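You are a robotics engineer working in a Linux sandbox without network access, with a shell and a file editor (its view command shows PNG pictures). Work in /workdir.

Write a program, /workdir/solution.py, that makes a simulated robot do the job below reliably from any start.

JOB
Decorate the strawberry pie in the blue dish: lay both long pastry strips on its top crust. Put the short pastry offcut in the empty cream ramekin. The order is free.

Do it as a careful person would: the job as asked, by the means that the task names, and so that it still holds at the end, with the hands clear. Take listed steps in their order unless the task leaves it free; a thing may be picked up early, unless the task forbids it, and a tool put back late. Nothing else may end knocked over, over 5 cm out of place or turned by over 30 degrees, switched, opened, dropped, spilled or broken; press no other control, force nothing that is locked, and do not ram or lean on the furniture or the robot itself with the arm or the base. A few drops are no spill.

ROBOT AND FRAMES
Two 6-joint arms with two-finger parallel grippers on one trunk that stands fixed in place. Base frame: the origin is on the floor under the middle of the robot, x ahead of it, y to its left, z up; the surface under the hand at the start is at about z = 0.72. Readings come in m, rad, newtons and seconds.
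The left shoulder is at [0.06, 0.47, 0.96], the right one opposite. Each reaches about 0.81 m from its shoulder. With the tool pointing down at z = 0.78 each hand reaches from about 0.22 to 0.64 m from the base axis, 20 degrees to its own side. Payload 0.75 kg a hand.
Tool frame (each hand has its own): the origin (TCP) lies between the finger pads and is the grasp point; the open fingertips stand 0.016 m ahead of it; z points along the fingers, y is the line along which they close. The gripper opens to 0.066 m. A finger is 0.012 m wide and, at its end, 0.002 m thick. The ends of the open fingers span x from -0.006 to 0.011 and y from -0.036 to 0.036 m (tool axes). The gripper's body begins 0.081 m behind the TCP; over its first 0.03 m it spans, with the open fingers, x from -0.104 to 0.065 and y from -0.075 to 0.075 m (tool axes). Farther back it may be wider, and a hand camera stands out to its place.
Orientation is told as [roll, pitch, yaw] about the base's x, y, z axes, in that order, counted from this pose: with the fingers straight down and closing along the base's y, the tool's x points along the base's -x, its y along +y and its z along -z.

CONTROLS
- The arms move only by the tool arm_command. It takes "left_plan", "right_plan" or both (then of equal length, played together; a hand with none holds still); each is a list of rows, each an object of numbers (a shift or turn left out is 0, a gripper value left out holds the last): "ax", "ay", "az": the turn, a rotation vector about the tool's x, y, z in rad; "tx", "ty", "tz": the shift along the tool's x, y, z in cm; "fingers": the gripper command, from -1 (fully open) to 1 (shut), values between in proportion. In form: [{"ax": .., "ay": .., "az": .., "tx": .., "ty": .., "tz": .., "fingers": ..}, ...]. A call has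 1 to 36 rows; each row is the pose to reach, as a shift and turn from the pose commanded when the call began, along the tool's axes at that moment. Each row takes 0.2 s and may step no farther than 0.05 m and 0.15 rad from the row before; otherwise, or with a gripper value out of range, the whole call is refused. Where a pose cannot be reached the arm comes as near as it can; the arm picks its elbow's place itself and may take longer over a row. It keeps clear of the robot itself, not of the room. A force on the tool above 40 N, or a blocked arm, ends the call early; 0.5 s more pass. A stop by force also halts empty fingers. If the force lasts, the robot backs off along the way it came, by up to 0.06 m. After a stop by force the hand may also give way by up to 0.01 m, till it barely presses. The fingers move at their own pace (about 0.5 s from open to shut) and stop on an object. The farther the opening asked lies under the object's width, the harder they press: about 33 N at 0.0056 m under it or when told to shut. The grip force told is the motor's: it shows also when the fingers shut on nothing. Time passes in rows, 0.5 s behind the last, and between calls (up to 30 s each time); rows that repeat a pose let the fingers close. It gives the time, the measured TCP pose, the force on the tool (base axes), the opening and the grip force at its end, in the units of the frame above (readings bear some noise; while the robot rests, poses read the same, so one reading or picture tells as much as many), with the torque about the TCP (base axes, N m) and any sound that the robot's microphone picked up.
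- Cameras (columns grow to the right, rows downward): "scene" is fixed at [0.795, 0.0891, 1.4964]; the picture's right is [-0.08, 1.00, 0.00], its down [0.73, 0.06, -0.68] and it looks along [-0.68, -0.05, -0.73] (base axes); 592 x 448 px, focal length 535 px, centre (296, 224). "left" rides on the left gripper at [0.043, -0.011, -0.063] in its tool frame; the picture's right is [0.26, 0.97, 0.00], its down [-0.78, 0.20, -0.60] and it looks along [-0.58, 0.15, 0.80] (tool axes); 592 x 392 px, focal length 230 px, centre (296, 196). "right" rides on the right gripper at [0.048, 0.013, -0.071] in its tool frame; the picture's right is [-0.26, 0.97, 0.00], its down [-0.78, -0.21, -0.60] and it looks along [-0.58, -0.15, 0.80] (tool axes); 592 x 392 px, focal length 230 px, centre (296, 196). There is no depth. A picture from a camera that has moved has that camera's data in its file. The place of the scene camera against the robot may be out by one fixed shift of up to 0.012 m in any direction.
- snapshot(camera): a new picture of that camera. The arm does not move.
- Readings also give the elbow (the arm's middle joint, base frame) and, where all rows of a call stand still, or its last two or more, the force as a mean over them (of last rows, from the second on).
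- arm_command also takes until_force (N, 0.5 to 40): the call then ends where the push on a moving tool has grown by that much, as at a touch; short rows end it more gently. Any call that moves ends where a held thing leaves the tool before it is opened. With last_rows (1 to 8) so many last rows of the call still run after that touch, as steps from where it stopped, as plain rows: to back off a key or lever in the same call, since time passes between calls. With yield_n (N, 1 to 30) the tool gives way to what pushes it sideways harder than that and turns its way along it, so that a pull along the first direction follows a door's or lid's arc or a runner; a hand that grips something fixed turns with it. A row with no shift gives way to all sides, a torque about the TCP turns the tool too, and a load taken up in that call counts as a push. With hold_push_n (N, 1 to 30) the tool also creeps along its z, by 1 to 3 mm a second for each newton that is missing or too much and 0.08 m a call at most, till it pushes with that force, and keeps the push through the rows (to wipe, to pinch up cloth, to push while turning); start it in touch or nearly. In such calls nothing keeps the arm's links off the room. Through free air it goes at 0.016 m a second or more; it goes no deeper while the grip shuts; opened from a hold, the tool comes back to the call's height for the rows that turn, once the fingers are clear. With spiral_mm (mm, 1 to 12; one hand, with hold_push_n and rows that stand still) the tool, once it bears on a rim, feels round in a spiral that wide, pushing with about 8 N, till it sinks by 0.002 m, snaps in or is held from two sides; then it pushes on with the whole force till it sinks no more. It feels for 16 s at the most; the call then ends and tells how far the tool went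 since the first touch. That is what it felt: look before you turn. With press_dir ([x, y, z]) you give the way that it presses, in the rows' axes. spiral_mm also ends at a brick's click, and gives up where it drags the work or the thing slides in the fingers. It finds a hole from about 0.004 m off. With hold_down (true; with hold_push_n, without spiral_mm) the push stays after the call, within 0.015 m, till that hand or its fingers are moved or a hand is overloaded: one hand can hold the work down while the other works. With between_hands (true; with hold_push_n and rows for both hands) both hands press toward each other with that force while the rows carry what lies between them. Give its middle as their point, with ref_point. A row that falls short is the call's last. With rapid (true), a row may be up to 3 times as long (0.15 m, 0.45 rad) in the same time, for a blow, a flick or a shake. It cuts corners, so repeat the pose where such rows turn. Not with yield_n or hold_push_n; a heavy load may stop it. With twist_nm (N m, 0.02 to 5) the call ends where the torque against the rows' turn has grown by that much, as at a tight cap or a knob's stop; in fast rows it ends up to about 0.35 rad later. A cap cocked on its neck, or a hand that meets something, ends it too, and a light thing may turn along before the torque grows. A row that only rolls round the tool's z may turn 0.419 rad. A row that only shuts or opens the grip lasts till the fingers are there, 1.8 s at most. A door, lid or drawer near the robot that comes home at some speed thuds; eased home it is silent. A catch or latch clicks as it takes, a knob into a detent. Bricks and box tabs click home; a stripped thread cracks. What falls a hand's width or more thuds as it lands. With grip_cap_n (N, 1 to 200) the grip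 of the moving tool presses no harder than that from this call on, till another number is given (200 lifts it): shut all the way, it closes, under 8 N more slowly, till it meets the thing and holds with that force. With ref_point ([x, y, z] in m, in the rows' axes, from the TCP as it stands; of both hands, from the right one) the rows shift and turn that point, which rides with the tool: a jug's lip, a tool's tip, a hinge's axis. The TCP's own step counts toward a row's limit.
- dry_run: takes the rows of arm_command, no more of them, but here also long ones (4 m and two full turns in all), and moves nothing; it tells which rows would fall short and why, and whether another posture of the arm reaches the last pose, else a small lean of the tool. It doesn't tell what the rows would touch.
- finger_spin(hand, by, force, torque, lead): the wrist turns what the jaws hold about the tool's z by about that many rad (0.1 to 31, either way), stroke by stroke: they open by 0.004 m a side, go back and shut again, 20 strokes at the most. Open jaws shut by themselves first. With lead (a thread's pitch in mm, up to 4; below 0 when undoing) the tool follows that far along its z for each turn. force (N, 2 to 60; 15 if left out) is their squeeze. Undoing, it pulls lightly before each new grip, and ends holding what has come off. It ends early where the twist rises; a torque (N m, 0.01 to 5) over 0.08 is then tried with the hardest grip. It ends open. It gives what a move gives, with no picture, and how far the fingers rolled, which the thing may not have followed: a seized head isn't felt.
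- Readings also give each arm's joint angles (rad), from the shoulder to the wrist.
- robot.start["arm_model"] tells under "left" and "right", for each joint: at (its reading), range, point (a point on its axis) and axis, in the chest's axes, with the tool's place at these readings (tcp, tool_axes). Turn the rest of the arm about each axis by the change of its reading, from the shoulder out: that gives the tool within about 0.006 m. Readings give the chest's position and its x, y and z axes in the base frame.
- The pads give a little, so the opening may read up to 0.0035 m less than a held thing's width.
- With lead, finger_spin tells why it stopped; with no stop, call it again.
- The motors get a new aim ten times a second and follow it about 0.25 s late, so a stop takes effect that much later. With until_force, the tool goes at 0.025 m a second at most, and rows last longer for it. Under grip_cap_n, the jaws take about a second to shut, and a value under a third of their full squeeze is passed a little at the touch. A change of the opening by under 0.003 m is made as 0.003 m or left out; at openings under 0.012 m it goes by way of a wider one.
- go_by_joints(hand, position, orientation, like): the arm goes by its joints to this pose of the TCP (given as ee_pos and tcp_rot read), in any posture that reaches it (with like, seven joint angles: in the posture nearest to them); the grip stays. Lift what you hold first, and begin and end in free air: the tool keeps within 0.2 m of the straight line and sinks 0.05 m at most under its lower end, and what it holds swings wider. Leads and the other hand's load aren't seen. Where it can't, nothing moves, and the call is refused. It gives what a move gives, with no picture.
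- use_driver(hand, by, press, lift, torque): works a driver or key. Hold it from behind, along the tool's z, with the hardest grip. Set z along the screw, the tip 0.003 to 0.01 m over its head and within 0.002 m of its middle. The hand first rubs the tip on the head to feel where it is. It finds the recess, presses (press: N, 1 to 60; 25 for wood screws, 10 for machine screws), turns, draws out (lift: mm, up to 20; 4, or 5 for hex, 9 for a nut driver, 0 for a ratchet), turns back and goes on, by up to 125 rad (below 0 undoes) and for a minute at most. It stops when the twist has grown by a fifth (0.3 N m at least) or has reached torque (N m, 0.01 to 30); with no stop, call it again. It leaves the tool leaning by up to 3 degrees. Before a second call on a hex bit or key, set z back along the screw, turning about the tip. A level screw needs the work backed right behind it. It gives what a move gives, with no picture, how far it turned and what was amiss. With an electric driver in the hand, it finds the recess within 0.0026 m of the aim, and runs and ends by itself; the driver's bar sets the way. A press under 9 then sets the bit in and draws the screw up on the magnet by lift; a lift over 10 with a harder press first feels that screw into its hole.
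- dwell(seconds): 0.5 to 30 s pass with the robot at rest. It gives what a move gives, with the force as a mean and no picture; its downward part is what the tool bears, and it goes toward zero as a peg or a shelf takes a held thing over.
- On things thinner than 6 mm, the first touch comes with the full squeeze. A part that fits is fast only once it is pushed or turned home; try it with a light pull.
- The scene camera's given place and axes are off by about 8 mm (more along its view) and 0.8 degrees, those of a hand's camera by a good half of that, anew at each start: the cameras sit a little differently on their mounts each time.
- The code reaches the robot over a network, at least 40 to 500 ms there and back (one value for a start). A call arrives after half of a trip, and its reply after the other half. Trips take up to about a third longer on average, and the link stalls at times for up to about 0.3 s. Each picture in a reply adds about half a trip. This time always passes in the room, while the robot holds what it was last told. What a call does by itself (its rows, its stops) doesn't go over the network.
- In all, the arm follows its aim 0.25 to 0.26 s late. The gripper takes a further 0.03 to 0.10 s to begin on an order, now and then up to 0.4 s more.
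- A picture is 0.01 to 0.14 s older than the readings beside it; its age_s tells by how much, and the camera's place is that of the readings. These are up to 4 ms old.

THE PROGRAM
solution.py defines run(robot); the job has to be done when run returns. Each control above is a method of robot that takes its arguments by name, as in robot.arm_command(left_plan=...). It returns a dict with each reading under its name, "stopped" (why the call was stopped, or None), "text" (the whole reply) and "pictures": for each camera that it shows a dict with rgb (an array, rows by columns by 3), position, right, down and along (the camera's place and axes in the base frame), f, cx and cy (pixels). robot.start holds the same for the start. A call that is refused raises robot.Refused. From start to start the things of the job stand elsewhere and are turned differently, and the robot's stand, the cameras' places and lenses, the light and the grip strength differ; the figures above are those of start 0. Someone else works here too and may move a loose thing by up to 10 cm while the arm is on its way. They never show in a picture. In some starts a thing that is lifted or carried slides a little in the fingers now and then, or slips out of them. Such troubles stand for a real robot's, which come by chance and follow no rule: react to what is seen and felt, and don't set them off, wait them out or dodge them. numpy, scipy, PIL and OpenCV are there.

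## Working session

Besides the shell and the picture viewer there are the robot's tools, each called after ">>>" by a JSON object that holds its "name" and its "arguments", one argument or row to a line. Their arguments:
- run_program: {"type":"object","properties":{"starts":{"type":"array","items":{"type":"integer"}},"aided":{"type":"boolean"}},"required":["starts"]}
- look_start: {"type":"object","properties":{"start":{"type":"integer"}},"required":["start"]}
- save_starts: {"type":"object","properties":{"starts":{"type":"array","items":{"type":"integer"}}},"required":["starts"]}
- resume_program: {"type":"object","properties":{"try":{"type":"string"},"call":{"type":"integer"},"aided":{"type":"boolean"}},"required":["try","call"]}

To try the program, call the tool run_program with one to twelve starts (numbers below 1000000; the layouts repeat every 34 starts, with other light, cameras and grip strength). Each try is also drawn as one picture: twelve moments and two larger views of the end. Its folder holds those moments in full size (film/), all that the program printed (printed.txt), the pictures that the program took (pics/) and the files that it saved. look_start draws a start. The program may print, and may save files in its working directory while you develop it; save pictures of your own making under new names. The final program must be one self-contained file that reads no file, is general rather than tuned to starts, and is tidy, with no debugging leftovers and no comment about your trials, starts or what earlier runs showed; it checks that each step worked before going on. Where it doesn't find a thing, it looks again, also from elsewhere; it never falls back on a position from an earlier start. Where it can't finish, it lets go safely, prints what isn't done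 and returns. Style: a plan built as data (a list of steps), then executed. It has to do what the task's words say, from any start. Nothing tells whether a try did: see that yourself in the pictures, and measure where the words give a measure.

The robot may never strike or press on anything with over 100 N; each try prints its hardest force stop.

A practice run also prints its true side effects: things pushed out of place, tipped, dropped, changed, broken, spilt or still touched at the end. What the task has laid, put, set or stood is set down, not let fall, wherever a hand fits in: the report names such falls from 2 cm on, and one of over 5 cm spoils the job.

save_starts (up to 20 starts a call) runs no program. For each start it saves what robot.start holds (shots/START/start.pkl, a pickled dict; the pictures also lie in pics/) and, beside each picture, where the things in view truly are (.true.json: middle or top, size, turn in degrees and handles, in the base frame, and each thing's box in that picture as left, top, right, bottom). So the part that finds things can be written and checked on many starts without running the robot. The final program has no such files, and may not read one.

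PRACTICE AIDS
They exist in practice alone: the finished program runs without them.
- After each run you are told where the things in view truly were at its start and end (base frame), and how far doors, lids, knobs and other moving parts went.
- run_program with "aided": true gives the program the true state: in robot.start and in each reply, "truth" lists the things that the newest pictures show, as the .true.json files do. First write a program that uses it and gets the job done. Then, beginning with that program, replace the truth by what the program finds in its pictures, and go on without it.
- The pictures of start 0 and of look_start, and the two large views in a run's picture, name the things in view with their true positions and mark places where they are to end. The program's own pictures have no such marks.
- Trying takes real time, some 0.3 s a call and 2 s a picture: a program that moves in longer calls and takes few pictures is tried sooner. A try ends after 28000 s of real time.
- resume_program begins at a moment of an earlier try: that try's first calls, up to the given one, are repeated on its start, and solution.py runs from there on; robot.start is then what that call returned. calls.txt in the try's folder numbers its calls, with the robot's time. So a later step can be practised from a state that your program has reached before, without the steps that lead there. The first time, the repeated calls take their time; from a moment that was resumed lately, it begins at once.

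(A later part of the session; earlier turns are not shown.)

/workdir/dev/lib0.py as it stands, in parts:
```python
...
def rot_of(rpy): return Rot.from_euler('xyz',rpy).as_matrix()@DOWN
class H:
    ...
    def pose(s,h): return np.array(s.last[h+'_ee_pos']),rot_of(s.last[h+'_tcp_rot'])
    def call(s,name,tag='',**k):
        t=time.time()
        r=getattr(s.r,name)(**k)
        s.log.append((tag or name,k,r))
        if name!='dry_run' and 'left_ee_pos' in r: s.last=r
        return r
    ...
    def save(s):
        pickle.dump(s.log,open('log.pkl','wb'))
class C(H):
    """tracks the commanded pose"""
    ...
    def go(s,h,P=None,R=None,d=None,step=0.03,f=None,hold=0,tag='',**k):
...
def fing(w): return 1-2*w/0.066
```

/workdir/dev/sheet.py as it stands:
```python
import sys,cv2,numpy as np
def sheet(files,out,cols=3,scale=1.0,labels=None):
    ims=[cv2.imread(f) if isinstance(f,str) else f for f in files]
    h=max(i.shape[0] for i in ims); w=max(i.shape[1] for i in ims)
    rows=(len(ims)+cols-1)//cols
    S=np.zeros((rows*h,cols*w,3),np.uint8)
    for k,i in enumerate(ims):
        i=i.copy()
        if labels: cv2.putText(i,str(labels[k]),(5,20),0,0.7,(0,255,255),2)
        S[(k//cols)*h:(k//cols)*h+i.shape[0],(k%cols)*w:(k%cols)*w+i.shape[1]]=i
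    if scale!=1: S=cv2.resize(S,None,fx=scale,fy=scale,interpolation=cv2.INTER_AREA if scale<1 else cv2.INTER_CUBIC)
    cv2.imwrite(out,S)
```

View /workdir/dev/view/a.png

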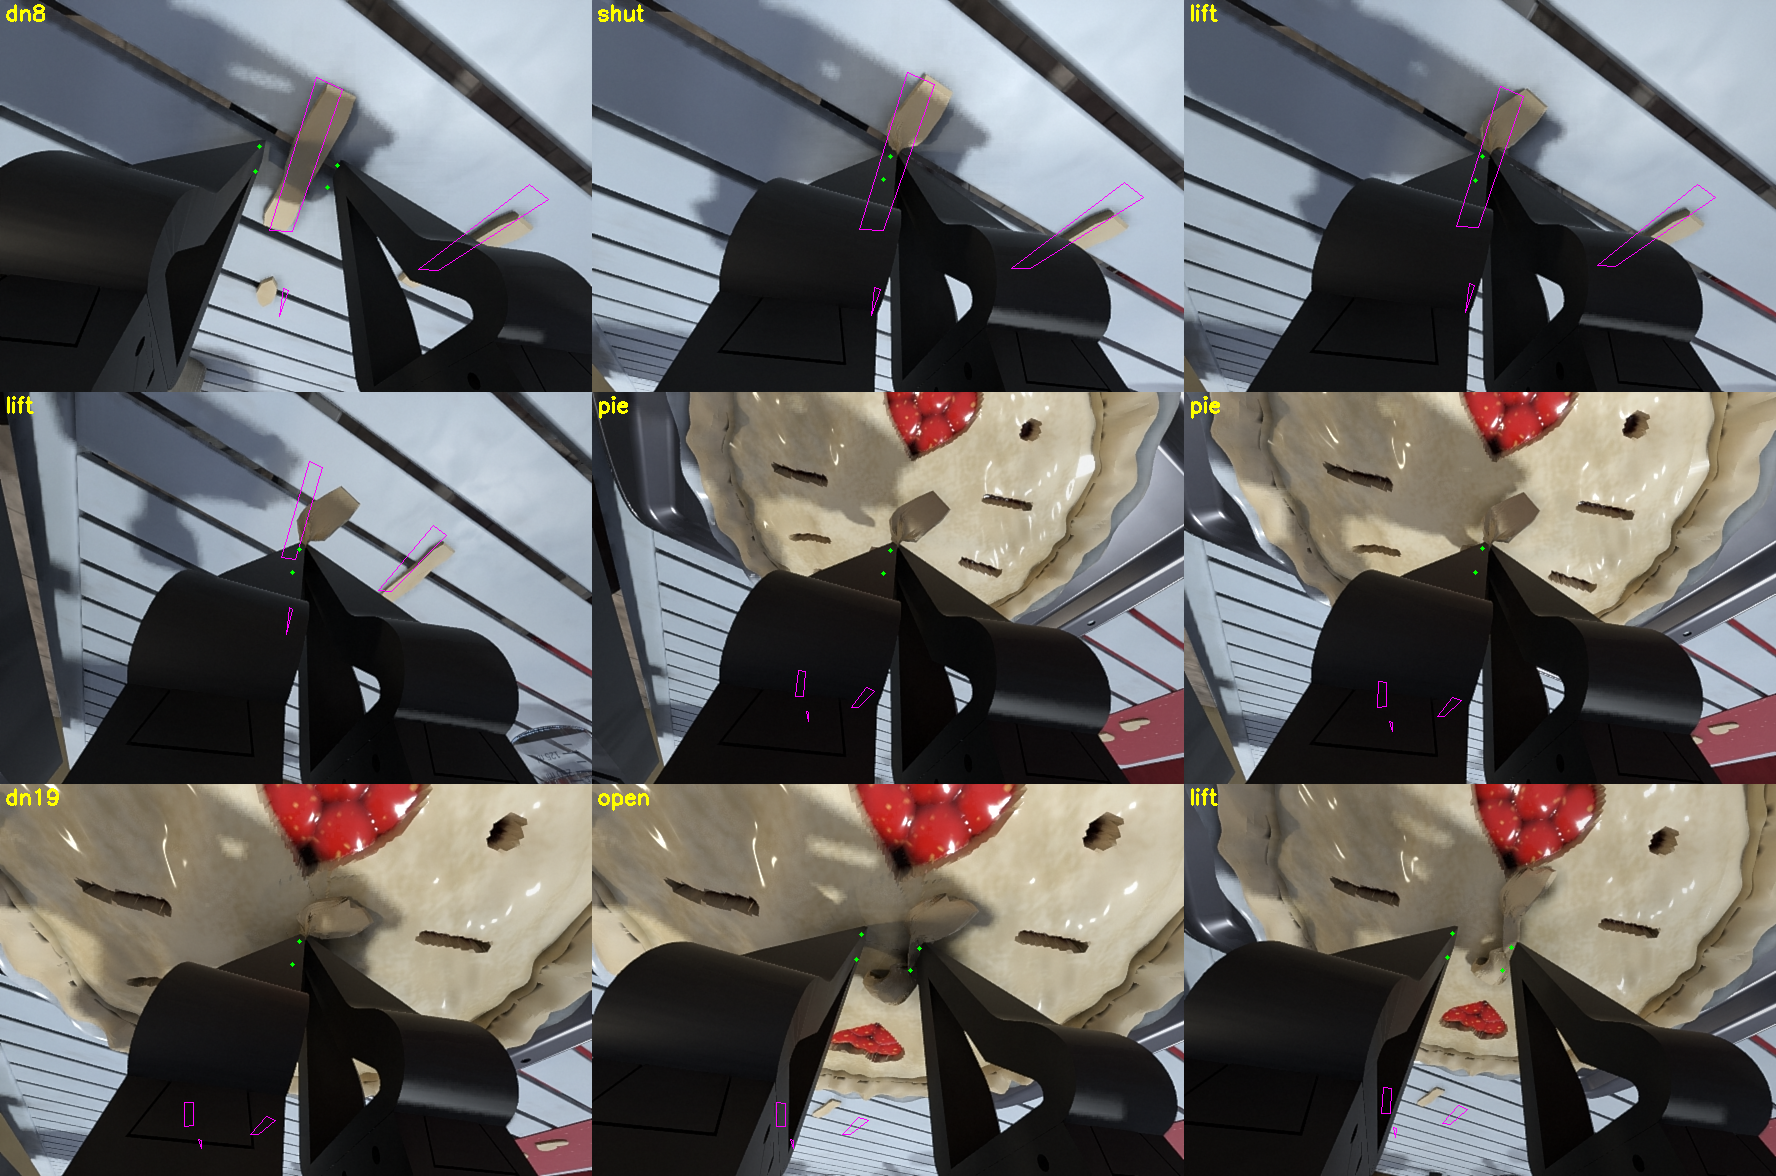

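```bash
cd /workdir; ls runs/004_start2/film runs/004_start2/pics/*.png | tr '\n' ' '; python3 -c "
import sys,glob,cv2; sys.path.insert(0,'dev')
from sheet import *
import pickle
log=pickle.load(open('runs/004_start2/log.pkl','rb'))
for tag,k,r in log:
    if tag=='snapshot':
        for t in r['truth']:
            if t['name']=='pastry strip' and t['centre'][0]<0.42: print(lt,t['centre'],t['corners'],t['top_z'])
    else: lt=tag
P=[r['pictures'] for tag,k,r in log if tag=='snapshot']
a=P[14]['left']['rgb'][:,:,::-1][0:200,200:440]; b=P[15]['scene']['rgb'][:,:,::-1][240:390,400:580]
f=sorted(glob.glob('runs/004_start2/film/*.png'))
ims=[cv2.resize(a,(720,600),interpolation=cv2.INTER_CUBIC),cv2.resize(b,(720,600),interpolation=cv2.INTER_CUBIC)]
for i in (6,7): ims.append(cv2.resize(cv2.imread(f[i])[130:430,220:580],(720,600),interpolation=cv2.INTER_CUBIC))
sheet(ims,'dev/view/a.png',2)
"
```

```text
runs/004_start2/pics/000_left.png runs/004_start2/pics/000_right.png runs/004_start2/pics/000_scene.png runs/004_start2/pics/016_left.png runs/004_start2/pics/018_left.png runs/004_start2/pics/021_left.png runs/004_start2/pics/023_left.png runs/004_start2/pics/026_left.png runs/004_start2/pics/045_left.png runs/004_start2/pics/048_left.png runs/004_start2/pics/051_left.png runs/004_start2/pics/054_left.png runs/004_start2/pics/056_left.png runs/004_start2/pics/059_left.png runs/004_start2/pics/084_left.png runs/004_start2/pics/086_left.png runs/004_start2/pics/088_left.png runs/004_start2/pics/091_left.png runs/004_start2/pics/093_scene.png runs/004_start2/pics/096_right.png runs/004_start2/pics/099_right.png runs/004_start2/pics/101_right.png runs/004_start2/pics/104_right.png runs/004_start2/pics/106_right.png  runs/004_start2/film: 00_0s.png 01_13s.png 02_27s.png 03_39s.png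 04_50s.png 05_63s.png 06_69s.png 07_81s.png 08_92s.png 09_105s.png 10_115s.png 11_128s.png w0.066 [0.349, 0.028, 0.722] [[0.36, -0.004, 0.721], [0.35, 0.066, 0.721], [0.34, 0.066, 0.722], [0.348, -0.006, 0.723]] 0.724
w0.050 [0.349, 0.028, 0.722] [[0.36, -0.004, 0.721], [0.35, 0.066, 0.721], [0.34, 0.066, 0.722], [0.348, -0.006, 0.723]] 0.724
w0.030 [0.349, 0.028, 0.722] [[0.36, -0.004, 0.721], [0.35, 0.066, 0.721], [0.34, 0.066, 0.722], [0.348, -0.006, 0.723]] 0.724
w0.012 [0.349, 0.028, 0.722] [[0.36, -0.004, 0.721], [0.35, 0.066, 0.721], [0.34, 0.066, 0.722], [0.348, -0.006, 0.723]] 0.724
w0.000 [0.349, 0.028, 0.722] [[0.36, -0.004, 0.721], [0.35, 0.066, 0.721], [0.34, 0.066, 0.722], [0.348, -0.006, 0.723]] 0.724
dn8 [0.349, 0.028, 0.722] [[0.36, -0.004, 0.721], [0.35, 0.066, 0.721], [0.34, 0.066, 0.722], [0.348, -0.006, 0.723]] 0.724
shut [0.349, 0.028, 0.722] [[0.36, -0.005, 0.721], [0.349, 0.068, 0.722], [0.341, 0.068, 0.722], [0.348, -0.007, 0.723]] 0.727
lift [0.347, 0.032, 0.728] [[0.359, 0.001, 0.721], [0.351, 0.069, 0.724], [0.342, 0.068, 0.722], [0.347, -0.002, 0.723]] 0.737
lift [0.343, 0.037, 0.8] [[0.351, 0.066, 0.801], [0.341, 0.067, 0.797], [0.336, 0.016, 0.781], [0.348, 0.02, 0.782]] 0.814
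pie [0.368, 0.337, 0.823] [[0.378, 0.363, 0.823], [0.364, 0.361, 0.823], [0.362, 0.317, 0.811], [0.375, 0.321, 0.806]] 0.838
pie [0.374, 0.336, 0.798] [[0.384, 0.361, 0.797], [0.368, 0.358, 0.8], [0.368, 0.317, 0.786], [0.381, 0.322, 0.787]] 0.813
dn19 [0.375, 0.337, 0.776] [[0.385, 0.366, 0.778], [0.37, 0.364, 0.774], [0.368, 0.315, 0.778], [0.383, 0.317, 0.78]] 0.787
open [0.38, 0.339, 0.776] [[0.384, 0.317, 0.779], [0.386, 0.37, 0.779], [0.373, 0.366, 0.776], [0.369, 0.32, 0.776]] 0.785
lift [0.374, 0.34, 0.779] [[0.384, 0.316, 0.781], [0.372, 0.377, 0.778], [0.362, 0.369, 0.776], [0.369, 0.317, 0.778]] 0.788
lift [0.374, 0.34, 0.78] [[0.385, 0.317, 0.782], [0.372, 0.377, 0.778], [0.362, 0.369, 0.776], [0.369, 0.316, 0.779]] 0.789
away [0.374, 0.34, 0.78] [[0.385, 0.317, 0.782], [0.372, 0.377, 0.778], [0.362, 0.369, 0.776], [0.369, 0.316, 0.779]] 0.789
w0.066 [0.374, 0.34, 0.78] [[0.385, 0.317, 0.782], [0.372, 0.377, 0.778], [0.362, 0.369, 0.776], [0.369, 0.316, 0.779]] 0.789
w0.050 [0.374, 0.34, 0.78] [[0.385, 0.317, 0.782], [0.372, 0.377, 0.778], [0.362, 0.369, 0.776], [0.369, 0.316, 0.779]] 0.789
w0.030 [0.374, 0.34, 0.78] [[0.385, 0.317, 0.782], [0.372, 0.377, 0.778], [0.362, 0.369, 0.776], [0.369, 0.316, 0.779]] 0.789
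w0.012 [0.374, 0.34, 0.78] [[0.385, 0.317, 0.782], [0.372, 0.377, 0.778], [0.362, 0.369, 0.776], [0.369, 0.316, 0.779]] 0.789
w0.000 [0.374, 0.34, 0.78] [[0.385, 0.317, 0.782], [0.372, 0.377, 0.778], [0.362, 0.369, 0.776], [0.369, 0.316, 0.779]] 0.789
```

View /workdir/dev/view/a.png

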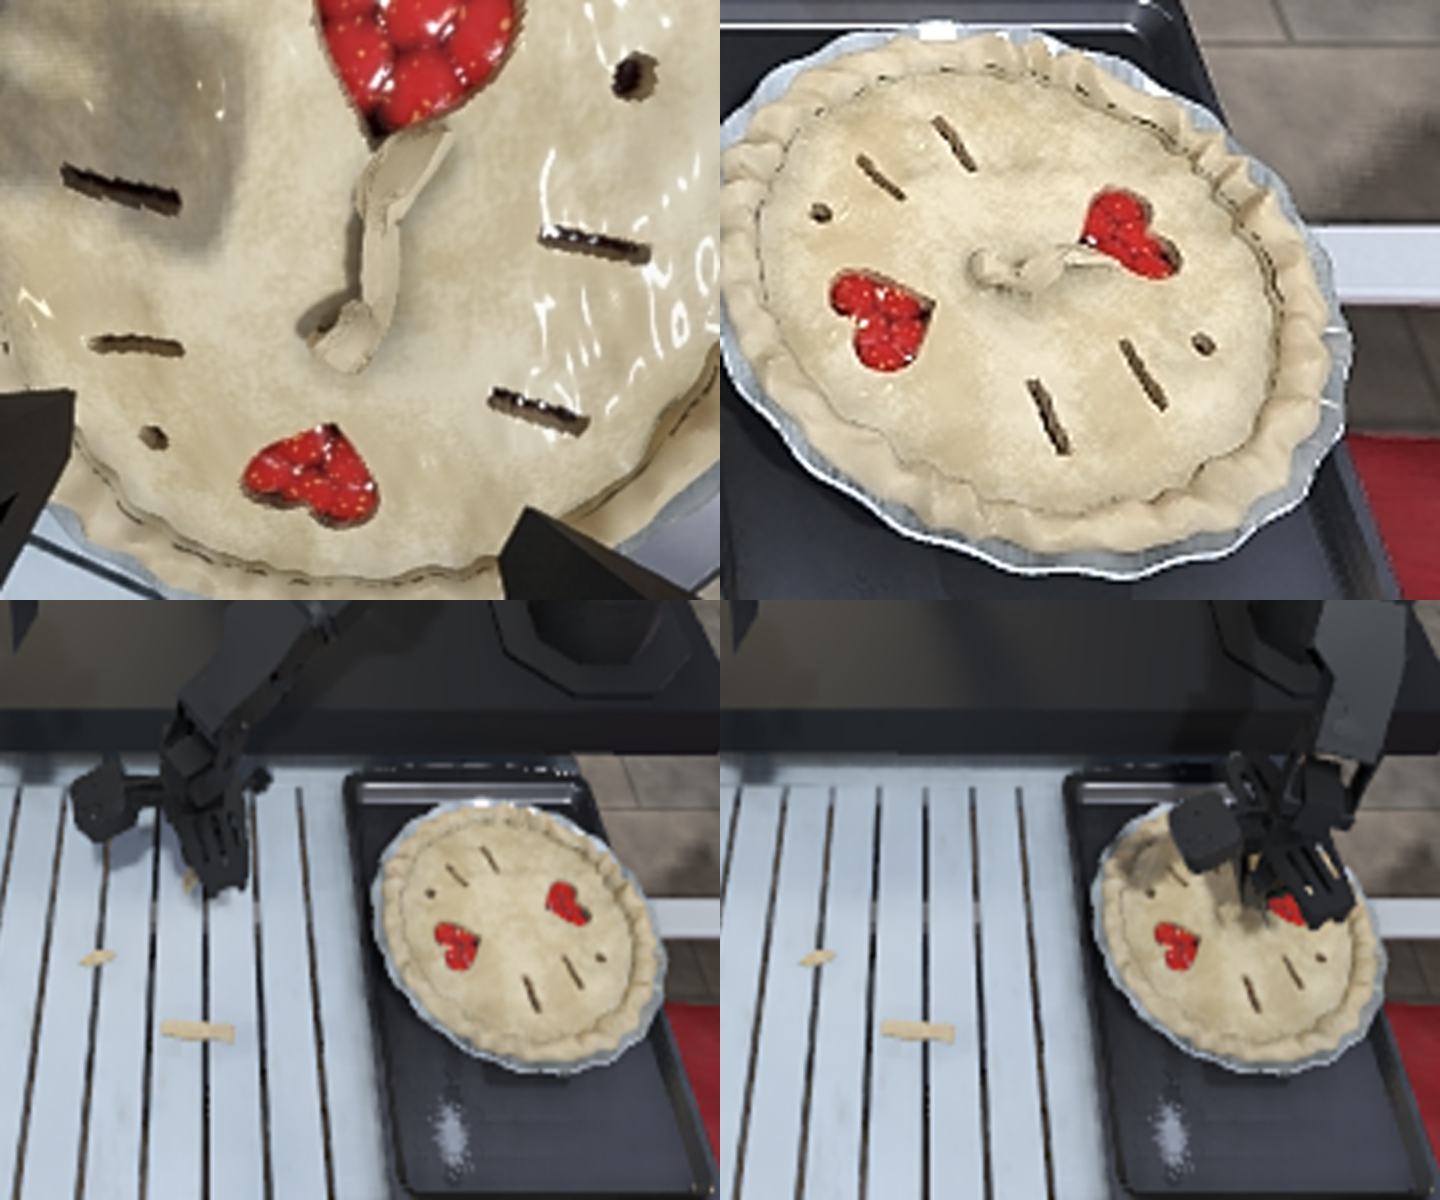

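```bash
cd /workdir; cat >> dev/lib0.py <<'E'
def things(r,name): return [t for t in r['truth'] if t['name']==name]
def axis_of(t):
    c=np.array(t['corners'])[:,:2]; c=c-c.mean(0); v=np.linalg.svd(c)[2][0]; return np.arctan2(v[1],v[0])
def tell(g,cam,name,near):
    r=g.call('snapshot',camera=cam)
    ts=things(r,name)
    if ts:
        t=min(ts,key=lambda t:np.linalg.norm(np.array(t['centre'][:2])-near[:2])); print('   truth',t['centre'],t['corners'],t['top_z'])
def touch(g,h,n=14):
    zs=[]
    for i in range(n):
        g.go(h,d=[0,0,-0.002],tag='dn%d'%i); zs.append(g.pose(h)[0][2])
        if i>=2 and zs[-3]-zs[-1]<0.0016: break
E
cat dev/lib0.py > solution.py; cat >> solution.py <<'E'
def run(robot):
    g=C(robot); T=time.time()
    try:
        h='left'
        W=(0.009,0.007) if robot.start['left_ee_pos'][2]>1.05 else (0.008,0.0055)
        for t,w,dx in zip(sorted(things(robot.start,'pastry strip'),key=lambda t:t['centre']),W,(-0.02,0.02)):
            c=np.array(t['centre']); a=axis_of(t); a=a-np.pi if a>0 else a
            R=rot_of([0,0,a]); print('WIDTH',w)
            g.go(h,[c[0],c[1],0.86],R,tag='over',f=fing(0.033))
            g.go(h,[c[0],c[1],0.75],tag='z75',hold=1)
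            e=c-g.pose(h)[0]; e[2]=-0.008
            g.go(h,d=e,tag='corr')
            touch(g,h); tell(g,h,'pastry strip',c)
            g.go(h,f=fing(0.02),hold=1,tag='20')
            g.go(h,f=fing(w),hold=2,tag='shut');  tell(g,h,'pastry strip',c)
            g.go(h,d=[0,0,0.045],tag='lift',step=0.005); tell(g,h,'pastry strip',c)
            g.go(h,d=[0,0,0.075],tag='lift',step=0.01); tell(g,h,'pastry strip',c)
            c=np.array([0.372+dx,0.337,0.85])
            g.go(h,c,tag='pie',step=0.02);tell(g,h,'pastry strip',c)
            g.go(h,[c[0],c[1],0.80],tag='pie',step=0.005); tell(g,h,'pastry strip',c)
            g.go(h,d=[0,0,0.796-g.pose(h)[0][2]],tag='pie',step=0.003); tell(g,h,'pastry strip',c)
            g.go(h,f=fing(0.024),hold=2,tag='open'); tell(g,h,'pastry strip',c)
            g.go(h,d=[0,0,0.07],tag='lift',step=0.01); tell(g,h,'pastry strip',c)
            print('real',time.time()-T)
    finally: g.save()
E
```

```text
(no output)
```

>>> {"name": "run_program", "arguments": {
  "starts": [1,3],
  "aided": true
}}

```text
start 1: the program ran to its end; ended at 83 s after 58 calls; force stops 0; side effects: none; picture: runs/005_start1/film.png
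truly, at the start (base frame, m): pastry offcut middle [0.379, -0.07, 0.722]; ramekin middle [0.327, -0.271, 0.743], turned -156.0 degrees; pastry strip middle [0.349, 0.028, 0.722]; strawberry pie middle [0.372, 0.337, 0.753]; pastry strip middle [0.449, 0.035, 0.722]; pie dish middle [0.372, 0.334, 0.751], turned 0.0 degrees; baking sheet middle [0.39, 0.33, 0.729], turned 0.0 degrees
truly, at the end (base frame, m): pastry offcut middle [0.379, -0.07, 0.722]; ramekin middle [0.327, -0.271, 0.743], turned -156.0 degrees; pastry strip middle [0.345, 0.029, 0.722]; strawberry pie middle [0.372, 0.337, 0.753]; pastry strip middle [0.395, 0.333, 0.779]; pie dish middle [0.372, 0.334, 0.751], turned 0.0 degrees; baking sheet middle [0.39, 0.33, 0.729], turned 0.0 degrees
4458 0.0366 0.7379] lag [-5.1 -2.1 11.9] [ 0.1  0.3 -0.5] F [-10.9, 11.7, 4.7] w 0.0327 0.0 
dn8      t  55.5 [0.4461 0.0364 0.7365] lag [-4.8 -2.3 12.5] [ 0.   0.3 -0.5] F [-8.7, 9.3, 6.4] w 0.0327 0.1 
dn9      t  56.5 [0.4462 0.0363 0.7365] lag [-4.7 -2.4 14.5] [ 0.   0.3 -0.5] F [-13.0, 16.4, 7.6] w 0.0327 0.3 
   truth [0.449, 0.035, 0.722] [[0.459, 0.062, 0.723], [0.445, 0.064, 0.722], [0.442, -0.004, 0.721], [0.453, 0.0, 0.721]] 0.724
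20       t  58.5 [0.4473 0.0357 0.7364] lag [-3.6 -3.  14.4] [-0.1  0.  -0.7] F [2.6, -2.5, 6.9] w 0.0201 0.1 
shut     t  60.2 [0.4462 0.0357 0.7363] lag [-4.7 -3.  14.3] [ 0.   0.2 -0.7] F [-19.9, 21.1, 6.9] w 0.0063 0.7 
   truth [0.447, 0.035, 0.722] [[0.457, 0.063, 0.723], [0.443, 0.065, 0.722], [0.442, -0.005, 0.721], [0.453, 0.0, 0.721]] 0.728
lift     t  63.4 [0.4409 0.0416 0.7542] lag [-10.    2.9 -12.8] [ 1.7  1.9 -0.6] F [9.4, -12.4, -9.3] w 0.0059 0.0 
   truth [0.443, 0.04, 0.733] [[0.451, 0.064, 0.727], [0.441, 0.07, 0.731], [0.44, 0.001, 0.723], [0.447, 0.0, 0.722]] 0.747
lift     t  66.4 [0.4421 0.0401 0.8259] lag [ -8.8   1.4 -16.1] [ 2.1  2.1 -0.7] F [-2.7, 3.1, -8.5] w 0.0059 0.0 
   truth [0.444, 0.04, 0.801] [[0.448, 0.064, 0.798], [0.443, 0.067, 0.799], [0.438, 0.01, 0.779], [0.444, 0.011, 0.776]] 0.82
pie      t  71.0 [0.3891 0.3329 0.8529] lag [-2.9 -4.1  2.9] [ 0.3  1.7 -0.8] F [13.9, -6.2, -4.1] w 0.0059 0.1 
   truth [0.392, 0.335, 0.825] [[0.393, 0.362, 0.824], [0.391, 0.361, 0.824], [0.385, 0.309, 0.804], [0.392, 0.31, 0.797]] 0.848
pie      t  74.4 [0.3923 0.3331 0.8157] lag [ 0.3 -3.9 15.7] [-0.4 -0.1 -0.7] F [3.3, -1.5, 5.4] w 0.0059 0.0 
   truth [0.396, 0.333, 0.791] [[0.397, 0.36, 0.786], [0.393, 0.357, 0.789], [0.388, 0.306, 0.78], [0.404, 0.312, 0.777]] 0.809
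pie      t  77.2 [0.3928 0.333  0.7952] lag [ 0.8 -4.  14.9] [-0.4 -0.1 -0.6] F [4.2, -2.2, 6.8] w 0.0059 0.1 
   truth [0.395, 0.333, 0.78] [[0.399, 0.36, 0.778], [0.392, 0.36, 0.78], [0.385, 0.304, 0.78], [0.406, 0.309, 0.778]] 0.786
open     t  79.8 [0.3925 0.3333 0.7949] lag [ 0.5 -3.7 14.6] [-0.4 -0.1 -0.4] F [-0.1, -0.9, -0.3] w 0.0241 0.1 
   truth [0.395, 0.333, 0.779] [[0.399, 0.36, 0.779], [0.392, 0.36, 0.78], [0.385, 0.305, 0.779], [0.405, 0.309, 0.78]] 0.785
lift     t  82.7 [0.3846 0.3364 0.8506] lag [-7.4 -0.6  0.3] [ 0.2  1.6 -0.4] F [-1.3, 0.8, -9.3] w 0.0241 0.0 
   truth [0.395, 0.333, 0.779] [[0.399, 0.36, 0.779], [0.392, 0.36, 0.78], [0.385, 0.304, 0.779], [0.405, 0.309, 0.78]] 0.785
real 118.78638482093811

start 3: the program ran to its end; ended at 78 s after 59 calls; force stops 0; side effects: none; picture: runs/005_start3/film.png
truly, at the start (base frame, m): pastry offcut middle [0.379, -0.07, 0.722]; ramekin middle [0.28, -0.134, 0.743], turned 69.0 degrees; pastry strip middle [0.349, 0.028, 0.722]; strawberry pie middle [0.372, 0.337, 0.753]; pastry strip middle [0.449, 0.035, 0.722]; pie dish middle [0.372, 0.334, 0.751], turned 0.0 degrees; baking sheet middle [0.39, 0.33, 0.729], turned 0.0 degrees
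truly, at the end (base frame, m): pastry offcut middle [0.379, -0.07, 0.722]; ramekin middle [0.28, -0.134, 0.743], turned 69.0 degrees; pastry strip middle [0.347, 0.028, 0.723]; strawberry pie middle [0.372, 0.337, 0.753]; pastry strip middle [0.397, 0.331, 0.781]; pie dish middle [0.372, 0.334, 0.751], turned 0.0 degrees; baking sheet middle [0.39, 0.33, 0.729], turned 0.0 degrees
447  0.0365 0.7363] lag [ 0.2 -1.3 14.3] [-0.2 -0.1  0.1] F [-14.5, 15.9, 7.6] w 0.0331 0.6 
dn10     t  53.3 [0.4472 0.0364 0.7363] lag [ 0.4 -1.4 16.3] [-0.2 -0.1  0. ] F [-18.1, 20.0, 10.3] w 0.0335 1.4 
   truth [0.449, 0.035, 0.722] [[0.459, 0.062, 0.723], [0.445, 0.064, 0.722], [0.442, -0.004, 0.721], [0.453, 0.0, 0.721]] 0.724
20       t  54.9 [0.4461 0.0354 0.7362] lag [-0.7 -2.4 16.2] [ 0.   0.2 -0.1] F [-23.7, 25.7, 10.2] w 0.0202 2.4 
shut     t  56.6 [0.4459 0.0351 0.7362] lag [-0.9 -2.7 16.2] [ 0.   0.2 -0.1] F [8.9, -9.2, 2.7] w 0.0054 2.2 stopped in row 3 (left hand): the held thing left the tool; the commanded pose is now the measured one
   truth [0.447, 0.035, 0.722] [[0.455, 0.063, 0.721], [0.443, 0.065, 0.722], [0.442, -0.004, 0.721], [0.453, 0.0, 0.721]] 0.728
lift     t  59.6 [0.4431 0.0385 0.7637] lag [-3.7  0.7 -1.3] [ 0.9  1.  -0.1] F [10.2, -11.7, -8.0] w 0.0047 0.1 
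   truth [0.444, 0.039, 0.742] [[0.452, 0.063, 0.741], [0.441, 0.068, 0.743], [0.438, 0.009, 0.724], [0.45, 0.011, 0.725]] 0.758
lift     t  62.4 [0.4426 0.0388 0.8366] lag [-4.2  1.  -3.4] [ 1.3  1.4 -0.1] F [-2.5, 1.9, -8.7] w 0.0047 0.1 
   truth [0.443, 0.041, 0.812] [[0.452, 0.06, 0.811], [0.44, 0.068, 0.812], [0.436, 0.017, 0.793], [0.448, 0.02, 0.791]] 0.832
pie      t  66.8 [0.3931 0.3319 0.8621] lag [ 1.1 -5.1 12.1] [-0.5  1.  -0.3] F [13.3, -5.8, -2.7] w 0.0047 0.0 
   truth [0.394, 0.335, 0.836] [[0.403, 0.353, 0.834], [0.392, 0.361, 0.835], [0.388, 0.312, 0.817], [0.4, 0.316, 0.812]] 0.858
pie      t  70.0 [0.3947 0.3322 0.8238] lag [ 2.7 -4.8 23.8] [-1.1 -0.7 -0.2] F [2.1, -1.6, 5.9] w 0.0047 0.0 
   truth [0.397, 0.333, 0.798] [[0.405, 0.314, 0.779], [0.405, 0.352, 0.795], [0.392, 0.358, 0.799], [0.39, 0.31, 0.784]] 0.819
pie      t  73.2 [0.3956 0.3316 0.7962] lag [ 3.6 -5.4 24. ] [-1.1 -0.7 -0.1] F [2.8, -0.7, 6.2] w 0.0047 0.1 
   truth [0.398, 0.331, 0.781] [[0.406, 0.353, 0.777], [0.395, 0.36, 0.779], [0.388, 0.305, 0.779], [0.407, 0.308, 0.782]] 0.79
open     t  75.2 [0.3947 0.332  0.7949] lag [ 2.7 -5.  22.7] [-1.2 -0.4  0. ] F [4.5, -1.1, 4.7] w 0.0238 0.0 
   truth [0.397, 0.331, 0.781] [[0.406, 0.353, 0.778], [0.395, 0.36, 0.779], [0.388, 0.305, 0.779], [0.407, 0.308, 0.782]] 0.789
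lift     t  77.9 [0.3871 0.3347 0.8498] lag [-4.9 -2.3  7.6] [-0.4  1.3 -0.2] F [-2.1, -0.1, -10.3] w 0.0238 0.1 
   truth [0.397, 0.331, 0.781] [[0.406, 0.353, 0.778], [0.395, 0.36, 0.779], [0.388, 0.305, 0.779], [0.407, 0.308, 0.782]] 0.789
real 116.25287413597107
```

```bash
cd /workdir; ls runs; for r in runs/005* runs/006*; do grep -v '^dn[0-2] ' $r/printed.txt | cut -c1-150; done
```

```text
003_start0
004_start2
005_start1
005_start3
WIDTH 0.009
over     t   3.1 [0.3482 0.033  0.8604] lag [-0.8  5.   0.4] [0.9 0.5 0.1] F [-11.1, 19.1, 0.5] w 0.033 0.0 
z75      t   5.0 [0.3507 0.0287 0.755 ] lag [1.7 0.7 5. ] [ 0.1 -0.1 -0.1] F [3.3, -4.6, 5.4] w 0.033 0.0 
corr     t   6.0 [0.3494 0.0281 0.7474] lag [2.1 0.8 5.4] [ 0.1 -0.1 -0.2] F [2.9, -3.5, 5.8] w 0.033 0.1 
dn3      t  10.2 [0.3474 0.0299 0.7371] lag [0.1 2.6 3.1] [ 0.4  0.2 -0.3] F [-2.8, 4.3, 5.0] w 0.033 0.0 
dn4      t  11.3 [0.3475 0.0298 0.7367] lag [0.2 2.5 4.7] [ 0.3  0.  -0.3] F [-1.3, 3.0, 7.6] w 0.033 0.1 
dn5      t  12.4 [0.3475 0.0298 0.7366] lag [0.2 2.5 6.6] [ 0.3  0.  -0.3] F [-4.8, 7.7, 11.4] w 0.033 0.1 
   truth [0.349, 0.028, 0.722] [[0.36, -0.004, 0.721], [0.35, 0.066, 0.721], [0.34, 0.066, 0.722], [0.348, -0.006, 0.723]] 0.724
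20       t  14.4 [0.3444 0.0289 0.7365] lag [-2.9  1.6  6.5] [ 0.5  0.2 -0.6] F [-0.9, 0.8, 13.6] w 0.0208 2.4 
shut     t  16.1 [0.3432 0.0282 0.7363] lag [-4.1  0.9  6.3] [ 0.6  0.2 -0.6] F [-2.2, 2.5, -0.4] w 0.0096 0.1 stopped in row 1 (left hand): the held 
   truth [0.346, 0.027, 0.722] [[0.36, -0.003, 0.721], [0.348, 0.066, 0.722], [0.34, 0.067, 0.722], [0.349, -0.008, 0.723]] 0.726
lift     t  19.3 [0.3398 0.0322 0.7661] lag [-7.5  4.9 -8.9] [ 1.9  1.2 -0.4] F [4.8, -5.2, -8.6] w 0.0096 0.1 
   truth [0.345, 0.029, 0.722] [[0.358, -0.005, 0.722], [0.35, 0.068, 0.722], [0.341, 0.069, 0.721], [0.349, -0.007, 0.721]] 0.728
lift     t  22.3 [0.3403 0.0312 0.8396] lag [ -7.    3.9 -10.4] [ 2.2  1.5 -0.5] F [-1.5, 2.9, -8.2] w 0.0096 0.1 
   truth [0.345, 0.029, 0.722] [[0.358, -0.005, 0.722], [0.35, 0.068, 0.722], [0.341, 0.069, 0.721], [0.349, -0.007, 0.721]] 0.728
pie      t  26.9 [0.3501 0.3337 0.8552] lag [-1.9 -3.3  5.2] [ 0.2  1.4 -0.6] F [12.7, -6.6, -2.4] w 0.0096 0.1 
   truth [0.345, 0.029, 0.722] [[0.358, -0.005, 0.722], [0.35, 0.068, 0.722], [0.341, 0.069, 0.721], [0.349, -0.007, 0.721]] 0.728
pie      t  30.4 [0.3531 0.3327 0.8158] lag [ 1.1 -4.3 15.8] [-0.5 -0.1 -0.5] F [2.1, -1.0, 6.1] w 0.0096 0.1 
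   truth [0.345, 0.029, 0.722] [[0.358, -0.005, 0.722], [0.35, 0.068, 0.722], [0.341, 0.069, 0.721], [0.349, -0.007, 0.721]] 0.728
pie      t  33.2 [0.3526 0.3329 0.7955] lag [ 0.6 -4.1 15.3] [-0.4  0.1 -0.5] F [1.1, 0.1, 6.6] w 0.0096 0.0 
   truth [0.345, 0.029, 0.722] [[0.358, -0.005, 0.722], [0.35, 0.068, 0.722], [0.341, 0.069, 0.721], [0.349, -0.007, 0.721]] 0.728
open     t  36.2 [0.3521 0.3333 0.7953] lag [ 0.1 -3.7 15.1] [-0.3  0.1 -0.3] F [-3.5, 1.5, -1.3] w 0.0238 0.2 
   truth [0.345, 0.029, 0.722] [[0.358, -0.005, 0.722], [0.35, 0.068, 0.722], [0.341, 0.069, 0.721], [0.349, -0.007, 0.721]] 0.728
lift     t  39.2 [0.3452 0.3366 0.8529] lag [-6.8 -0.4  2.7] [ 0.3  1.5 -0.4] F [-1.1, -0.5, -9.3] w 0.0238 0.0 
   truth [0.345, 0.029, 0.722] [[0.358, -0.005, 0.722], [0.35, 0.068, 0.722], [0.341, 0.069, 0.721], [0.349, -0.007, 0.721]] 0.728
real 48.10669660568237
WIDTH 0.007
over     t  42.8 [0.4447 0.0345 0.8709] lag [-4.3 -0.5 10.9] [ 0.   0.2 -0.5] F [-21.4, 22.6, -3.1] w 0.0327 0.1 
z75      t  44.7 [0.4471 0.0313 0.7654] lag [-1.9 -3.7 15.4] [-0.3 -0.1 -0.5] F [4.7, -4.6, 4.3] w 0.0327 0.1 
corr     t  45.7 [0.4475 0.0343 0.7574] lag [-3.4 -4.4 15.4] [-0.2  0.  -0.5] F [3.1, -3.7, 3.4] w 0.0327 0.0 
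dn3      t  50.0 [0.447  0.0359 0.7473] lag [-3.9 -2.8 13.3] [-0.1  0.2 -0.5] F [-4.5, 5.4, 5.7] w 0.0327 0.1 
dn4      t  51.1 [0.4466 0.0359 0.7447] lag [-4.3 -2.8 12.7] [ 0.   0.2 -0.5] F [-6.0, 7.6, 5.1] w 0.0327 0.1 
dn5      t  52.2 [0.4471 0.0356 0.7439] lag [-3.8 -3.1 13.9] [-0.2  0.1 -0.5] F [-0.2, 0.8, 4.7] w 0.0327 0.0 
dn6      t  53.3 [0.4468 0.0357 0.7417] lag [-4.1 -3.  13.7] [-0.2  0.1 -0.5] F [-1.2, 1.9, 5.2] w 0.0327 0.0 
dn7      t  54.4 [0.4458 0.0366 0.7379] lag [-5.1 -2.1 11.9] [ 0.1  0.3 -0.5] F [-10.9, 11.7, 4.7] w 0.0327 0.0 
dn8      t  55.5 [0.4461 0.0364 0.7365] lag [-4.8 -2.3 12.5] [ 0.   0.3 -0.5] F [-8.7, 9.3, 6.4] w 0.0327 0.1 
dn9      t  56.5 [0.4462 0.0363 0.7365] lag [-4.7 -2.4 14.5] [ 0.   0.3 -0.5] F [-13.0, 16.4, 7.6] w 0.0327 0.3 
   truth [0.449, 0.035, 0.722] [[0.459, 0.062, 0.723], [0.445, 0.064, 0.722], [0.442, -0.004, 0.721], [0.453, 0.0, 0.721]] 0.724
20       t  58.5 [0.4473 0.0357 0.7364] lag [-3.6 -3.  14.4] [-0.1  0.  -0.7] F [2.6, -2.5, 6.9] w 0.0201 0.1 
shut     t  60.2 [0.4462 0.0357 0.7363] lag [-4.7 -3.  14.3] [ 0.   0.2 -0.7] F [-19.9, 21.1, 6.9] w 0.0063 0.7 
   truth [0.447, 0.035, 0.722] [[0.457, 0.063, 0.723], [0.443, 0.065, 0.722], [0.442, -0.005, 0.721], [0.453, 0.0, 0.721]] 0.728
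lift     t  63.4 [0.4409 0.0416 0.7542] lag [-10.    2.9 -12.8] [ 1.7  1.9 -0.6] F [9.4, -12.4, -9.3] w 0.0059 0.0 
   truth [0.443, 0.04, 0.733] [[0.451, 0.064, 0.727], [0.441, 0.07, 0.731], [0.44, 0.001, 0.723], [0.447, 0.0, 0.722]] 0.747
lift     t  66.4 [0.4421 0.0401 0.8259] lag [ -8.8   1.4 -16.1] [ 2.1  2.1 -0.7] F [-2.7, 3.1, -8.5] w 0.0059 0.0 
   truth [0.444, 0.04, 0.801] [[0.448, 0.064, 0.798], [0.443, 0.067, 0.799], [0.438, 0.01, 0.779], [0.444, 0.011, 0.776]] 0.82
pie      t  71.0 [0.3891 0.3329 0.8529] lag [-2.9 -4.1  2.9] [ 0.3  1.7 -0.8] F [13.9, -6.2, -4.1] w 0.0059 0.1 
   truth [0.392, 0.335, 0.825] [[0.393, 0.362, 0.824], [0.391, 0.361, 0.824], [0.385, 0.309, 0.804], [0.392, 0.31, 0.797]] 0.848
pie      t  74.4 [0.3923 0.3331 0.8157] lag [ 0.3 -3.9 15.7] [-0.4 -0.1 -0.7] F [3.3, -1.5, 5.4] w 0.0059 0.0 
   truth [0.396, 0.333, 0.791] [[0.397, 0.36, 0.786], [0.393, 0.357, 0.789], [0.388, 0.306, 0.78], [0.404, 0.312, 0.777]] 0.809
pie      t  77.2 [0.3928 0.333  0.7952] lag [ 0.8 -4.  14.9] [-0.4 -0.1 -0.6] F [4.2, -2.2, 6.8] w 0.0059 0.1 
   truth [0.395, 0.333, 0.78] [[0.399, 0.36, 0.778], [0.392, 0.36, 0.78], [0.385, 0.304, 0.78], [0.406, 0.309, 0.778]] 0.786
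open     t  79.8 [0.3925 0.3333 0.7949] lag [ 0.5 -3.7 14.6] [-0.4 -0.1 -0.4] F [-0.1, -0.9, -0.3] w 0.0241 0.1 
   truth [0.395, 0.333, 0.779] [[0.399, 0.36, 0.779], [0.392, 0.36, 0.78], [0.385, 0.305, 0.779], [0.405, 0.309, 0.78]] 0.785
lift     t  82.7 [0.3846 0.3364 0.8506] lag [-7.4 -0.6  0.3] [ 0.2  1.6 -0.4] F [-1.3, 0.8, -9.3] w 0.0241 0.0 
   truth [0.395, 0.333, 0.779] [[0.399, 0.36, 0.779], [0.392, 0.36, 0.78], [0.385, 0.304, 0.779], [0.405, 0.309, 0.78]] 0.785
real 118.78638482093811
WIDTH 0.008
over     t   3.1 [0.3503 0.0327 0.8592] lag [ 1.3  4.7 -0.8] [0.7 0.2 0.5] F [-12.6, 19.3, -1.1] w 0.0331 0.1 
z75      t   4.9 [0.352  0.0295 0.7533] lag [3.  1.5 3.3] [0.5 0.2 0.1] F [0.6, 0.1, 5.2] w 0.0331 0.0 
corr     t   5.9 [0.3497 0.0276 0.747 ] lag [3.7 1.1 5. ] [0.3 0.  0. ] F [3.6, -4.0, 5.3] w 0.0331 0.1 
dn3      t   9.8 [0.348  0.0281 0.7375] lag [2.  1.6 3.5] [0.5 0.1 0.1] F [1.0, -3.0, 4.9] w 0.0331 0.0 
dn4      t  10.8 [0.3479 0.0284 0.7361] lag [1.9 1.9 4.1] [0.6 0.2 0.1] F [-2.8, 6.3, 8.4] w 0.0331 0.1 
dn5      t  11.8 [0.348  0.0284 0.7361] lag [2.  1.9 6.1] [0.5 0.2 0.1] F [-4.0, 6.5, 10.9] w 0.0331 0.2 
   truth [0.349, 0.028, 0.722] [[0.36, -0.004, 0.721], [0.35, 0.066, 0.721], [0.34, 0.066, 0.722], [0.348, -0.006, 0.723]] 0.724
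20       t  13.6 [0.3461 0.0277 0.7362] lag [0.1 1.2 6.2] [ 0.6  0.3 -0.2] F [-0.8, 1.4, 12.7] w 0.022 5.5 
shut     t  15.2 [0.3463 0.027  0.7361] lag [0.3 0.5 6.1] [ 0.3  0.1 -0.2] F [-4.7, 6.7, 0.3] w 0.009 0.1 stopped in row 3 (left hand): the held thing
   truth [0.347, 0.027, 0.722] [[0.361, -0.004, 0.721], [0.348, 0.067, 0.722], [0.341, 0.067, 0.722], [0.349, -0.008, 0.723]] 0.727
lift     t  18.2 [0.3442 0.031  0.7667] lag [-1.8  4.5 -8.3] [ 1.2  0.8 -0.3] F [6.7, -10.0, -7.5] w 0.0072 0.1 
   truth [0.347, 0.028, 0.723] [[0.361, -0.004, 0.721], [0.349, 0.067, 0.722], [0.34, 0.067, 0.721], [0.349, -0.008, 0.723]] 0.729
lift     t  21.1 [0.3437 0.0317 0.8391] lag [ -2.3   5.2 -10.9] [ 1.8  1.1 -0.2] F [-0.4, 2.1, -9.8] w 0.0072 0.0 
   truth [0.347, 0.028, 0.723] [[0.361, -0.004, 0.721], [0.349, 0.067, 0.722], [0.34, 0.067, 0.721], [0.349, -0.008, 0.723]] 0.729
pie      t  25.5 [0.3537 0.3336 0.8544] lag [ 1.7 -3.4  4.4] [-0.1  0.9 -0.5] F [12.8, -8.2, -3.6] w 0.0072 0.1 
   truth [0.347, 0.028, 0.723] [[0.361, -0.004, 0.721], [0.349, 0.067, 0.722], [0.34, 0.067, 0.721], [0.349, -0.008, 0.723]] 0.729
pie      t  28.7 [0.3551 0.3334 0.8142] lag [ 3.1 -3.6 14.2] [-0.7 -0.6 -0.4] F [2.8, -1.9, 6.7] w 0.0072 0.1 
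   truth [0.347, 0.028, 0.723] [[0.361, -0.004, 0.721], [0.349, 0.067, 0.722], [0.34, 0.067, 0.721], [0.349, -0.008, 0.723]] 0.729
pie      t  31.3 [0.3558 0.3334 0.7955] lag [ 3.8 -3.6 13.7] [-0.7 -0.6 -0.4] F [2.9, -1.5, 6.7] w 0.0072 0.0 
   truth [0.347, 0.028, 0.723] [[0.361, -0.004, 0.721], [0.349, 0.067, 0.722], [0.34, 0.067, 0.721], [0.349, -0.008, 0.723]] 0.729
open     t  33.3 [0.355  0.3334 0.7941] lag [ 3.  -3.6 12.3] [-0.6 -0.4 -0.3] F [-0.4, 1.6, 3.5] w 0.0241 0.0 
   truth [0.347, 0.028, 0.723] [[0.361, -0.004, 0.721], [0.349, 0.067, 0.722], [0.34, 0.067, 0.721], [0.349, -0.008, 0.723]] 0.729
lift     t  35.9 [0.3484 0.3358 0.853 ] lag [-3.6 -1.2  1.2] [ 0.1  1.4 -0.5] F [-1.9, -0.1, -9.8] w 0.0241 0.1 
   truth [0.347, 0.028, 0.723] [[0.361, -0.004, 0.721], [0.349, 0.067, 0.722], [0.34, 0.067, 0.721], [0.349, -0.008, 0.723]] 0.729
real 43.42187523841858
WIDTH 0.0055
over     t  39.5 [0.4509 0.0353 0.872 ] lag [ 1.9  0.3 12. ] [-0.4 -0.1  0.1] F [-21.1, 25.1, -3.2] w 0.0331 0.1 
z75      t  41.2 [0.4512 0.0322 0.764 ] lag [ 2.2 -2.8 14. ] [-0.6 -0.4  0.1] F [5.3, -2.9, 5.6] w 0.0331 0.0 
corr     t  42.2 [0.4483 0.0356 0.7531] lag [ 1.5 -2.2 11.1] [-0.4 -0.1  0.1] F [9.2, -9.1, 2.9] w 0.0331 0.0 
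dn3      t  46.3 [0.4481 0.0353 0.7483] lag [ 1.3 -2.5 14.3] [-0.4 -0.3  0.1] F [-0.5, 1.2, 5.2] w 0.0331 0.1 
dn4      t  47.3 [0.4482 0.0354 0.7467] lag [ 1.4 -2.4 14.7] [-0.4 -0.3  0.1] F [-1.4, 1.6, 4.3] w 0.0331 0.2 
dn5      t  48.3 [0.4473 0.0364 0.7426] lag [ 0.5 -1.4 12.6] [-0.2 -0.1  0.1] F [-13.4, 14.1, 5.8] w 0.0331 0.1 
dn6      t  49.3 [0.4465 0.0369 0.7394] lag [-0.3 -0.9 11.4] [0.  0.1 0.1] F [-15.8, 17.8, 5.9] w 0.0331 0.1 
dn7      t  50.3 [0.4476 0.0358 0.7393] lag [ 0.8 -2.  13.3] [-0.3 -0.2  0.1] F [0.7, 0.9, 4.6] w 0.0331 0.1 
dn8      t  51.3 [0.4469 0.0365 0.7368] lag [ 0.1 -1.3 12.8] [-0.2  0.   0.1] F [-11.1, 10.9, 4.9] w 0.0331 0.2 
dn9      t  52.3 [0.447  0.0365 0.7363] lag [ 0.2 -1.3 14.3] [-0.2 -0.1  0.1] F [-14.5, 15.9, 7.6] w 0.0331 0.6 
dn10     t  53.3 [0.4472 0.0364 0.7363] lag [ 0.4 -1.4 16.3] [-0.2 -0.1  0. ] F [-18.1, 20.0, 10.3] w 0.0335 1.4 
   truth [0.449, 0.035, 0.722] [[0.459, 0.062, 0.723], [0.445, 0.064, 0.722], [0.442, -0.004, 0.721], [0.453, 0.0, 0.721]] 0.724
20       t  54.9 [0.4461 0.0354 0.7362] lag [-0.7 -2.4 16.2] [ 0.   0.2 -0.1] F [-23.7, 25.7, 10.2] w 0.0202 2.4 
shut     t  56.6 [0.4459 0.0351 0.7362] lag [-0.9 -2.7 16.2] [ 0.   0.2 -0.1] F [8.9, -9.2, 2.7] w 0.0054 2.2 stopped in row 3 (left hand): the held t
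   truth [0.447, 0.035, 0.722] [[0.455, 0.063, 0.721], [0.443, 0.065, 0.722], [0.442, -0.004, 0.721], [0.453, 0.0, 0.721]] 0.728
lift     t  59.6 [0.4431 0.0385 0.7637] lag [-3.7  0.7 -1.3] [ 0.9  1.  -0.1] F [10.2, -11.7, -8.0] w 0.0047 0.1 
   truth [0.444, 0.039, 0.742] [[0.452, 0.063, 0.741], [0.441, 0.068, 0.743], [0.438, 0.009, 0.724], [0.45, 0.011, 0.725]] 0.758
lift     t  62.4 [0.4426 0.0388 0.8366] lag [-4.2  1.  -3.4] [ 1.3  1.4 -0.1] F [-2.5, 1.9, -8.7] w 0.0047 0.1 
   truth [0.443, 0.041, 0.812] [[0.452, 0.06, 0.811], [0.44, 0.068, 0.812], [0.436, 0.017, 0.793], [0.448, 0.02, 0.791]] 0.832
pie      t  66.8 [0.3931 0.3319 0.8621] lag [ 1.1 -5.1 12.1] [-0.5  1.  -0.3] F [13.3, -5.8, -2.7] w 0.0047 0.0 
   truth [0.394, 0.335, 0.836] [[0.403, 0.353, 0.834], [0.392, 0.361, 0.835], [0.388, 0.312, 0.817], [0.4, 0.316, 0.812]] 0.858
pie      t  70.0 [0.3947 0.3322 0.8238] lag [ 2.7 -4.8 23.8] [-1.1 -0.7 -0.2] F [2.1, -1.6, 5.9] w 0.0047 0.0 
   truth [0.397, 0.333, 0.798] [[0.405, 0.314, 0.779], [0.405, 0.352, 0.795], [0.392, 0.358, 0.799], [0.39, 0.31, 0.784]] 0.819
pie      t  73.2 [0.3956 0.3316 0.7962] lag [ 3.6 -5.4 24. ] [-1.1 -0.7 -0.1] F [2.8, -0.7, 6.2] w 0.0047 0.1 
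   truth [0.398, 0.331, 0.781] [[0.406, 0.353, 0.777], [0.395, 0.36, 0.779], [0.388, 0.305, 0.779], [0.407, 0.308, 0.782]] 0.79
open     t  75.2 [0.3947 0.332  0.7949] lag [ 2.7 -5.  22.7] [-1.2 -0.4  0. ] F [4.5, -1.1, 4.7] w 0.0238 0.0 
   truth [0.397, 0.331, 0.781] [[0.406, 0.353, 0.778], [0.395, 0.36, 0.779], [0.388, 0.305, 0.779], [0.407, 0.308, 0.782]] 0.789
lift     t  77.9 [0.3871 0.3347 0.8498] lag [-4.9 -2.3  7.6] [-0.4  1.3 -0.2] F [-2.1, -0.1, -10.3] w 0.0238 0.1 
   truth [0.397, 0.331, 0.781] [[0.406, 0.353, 0.778], [0.395, 0.36, 0.779], [0.388, 0.305, 0.779], [0.407, 0.308, 0.782]] 0.789
real 116.25287413597107grep: runs/006*/printed.txt: No such file or directory
```

```bash
cd /workdir; cat > dev/crops.py <<'E'
import sys,pickle,cv2,numpy as np
sys.path.insert(0,'dev')
from sheet import sheet
def snaps(run):
    out=[];lt=''
    for tag,k,r in pickle.load(open(run+'/log.pkl','rb')):
        if tag=='snapshot':
            for c,p in r['pictures'].items(): out.append((lt,c,p))
        else: lt=tag
    return out
E
python3 -c "
import sys; sys.path.insert(0,'dev')
from crops import *
ims=[];lab=[]
for run in ('runs/005_start1','runs/005_start3'):
    S=snaps(run)
    for i in (0,1,2,9,10,11,12,14,15,17):
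        lt,c,p=S[i]; ims.append(cv2.resize(p['rgb'][40:240,210:400,::-1],None,fx=1.7,fy=1.7,interpolation=cv2.INTER_CUBIC)); lab.append(f'{i} {lt}')
sheet(ims,'dev/view/a.png',5,1,lab)
"
```

```text
(no output)
```

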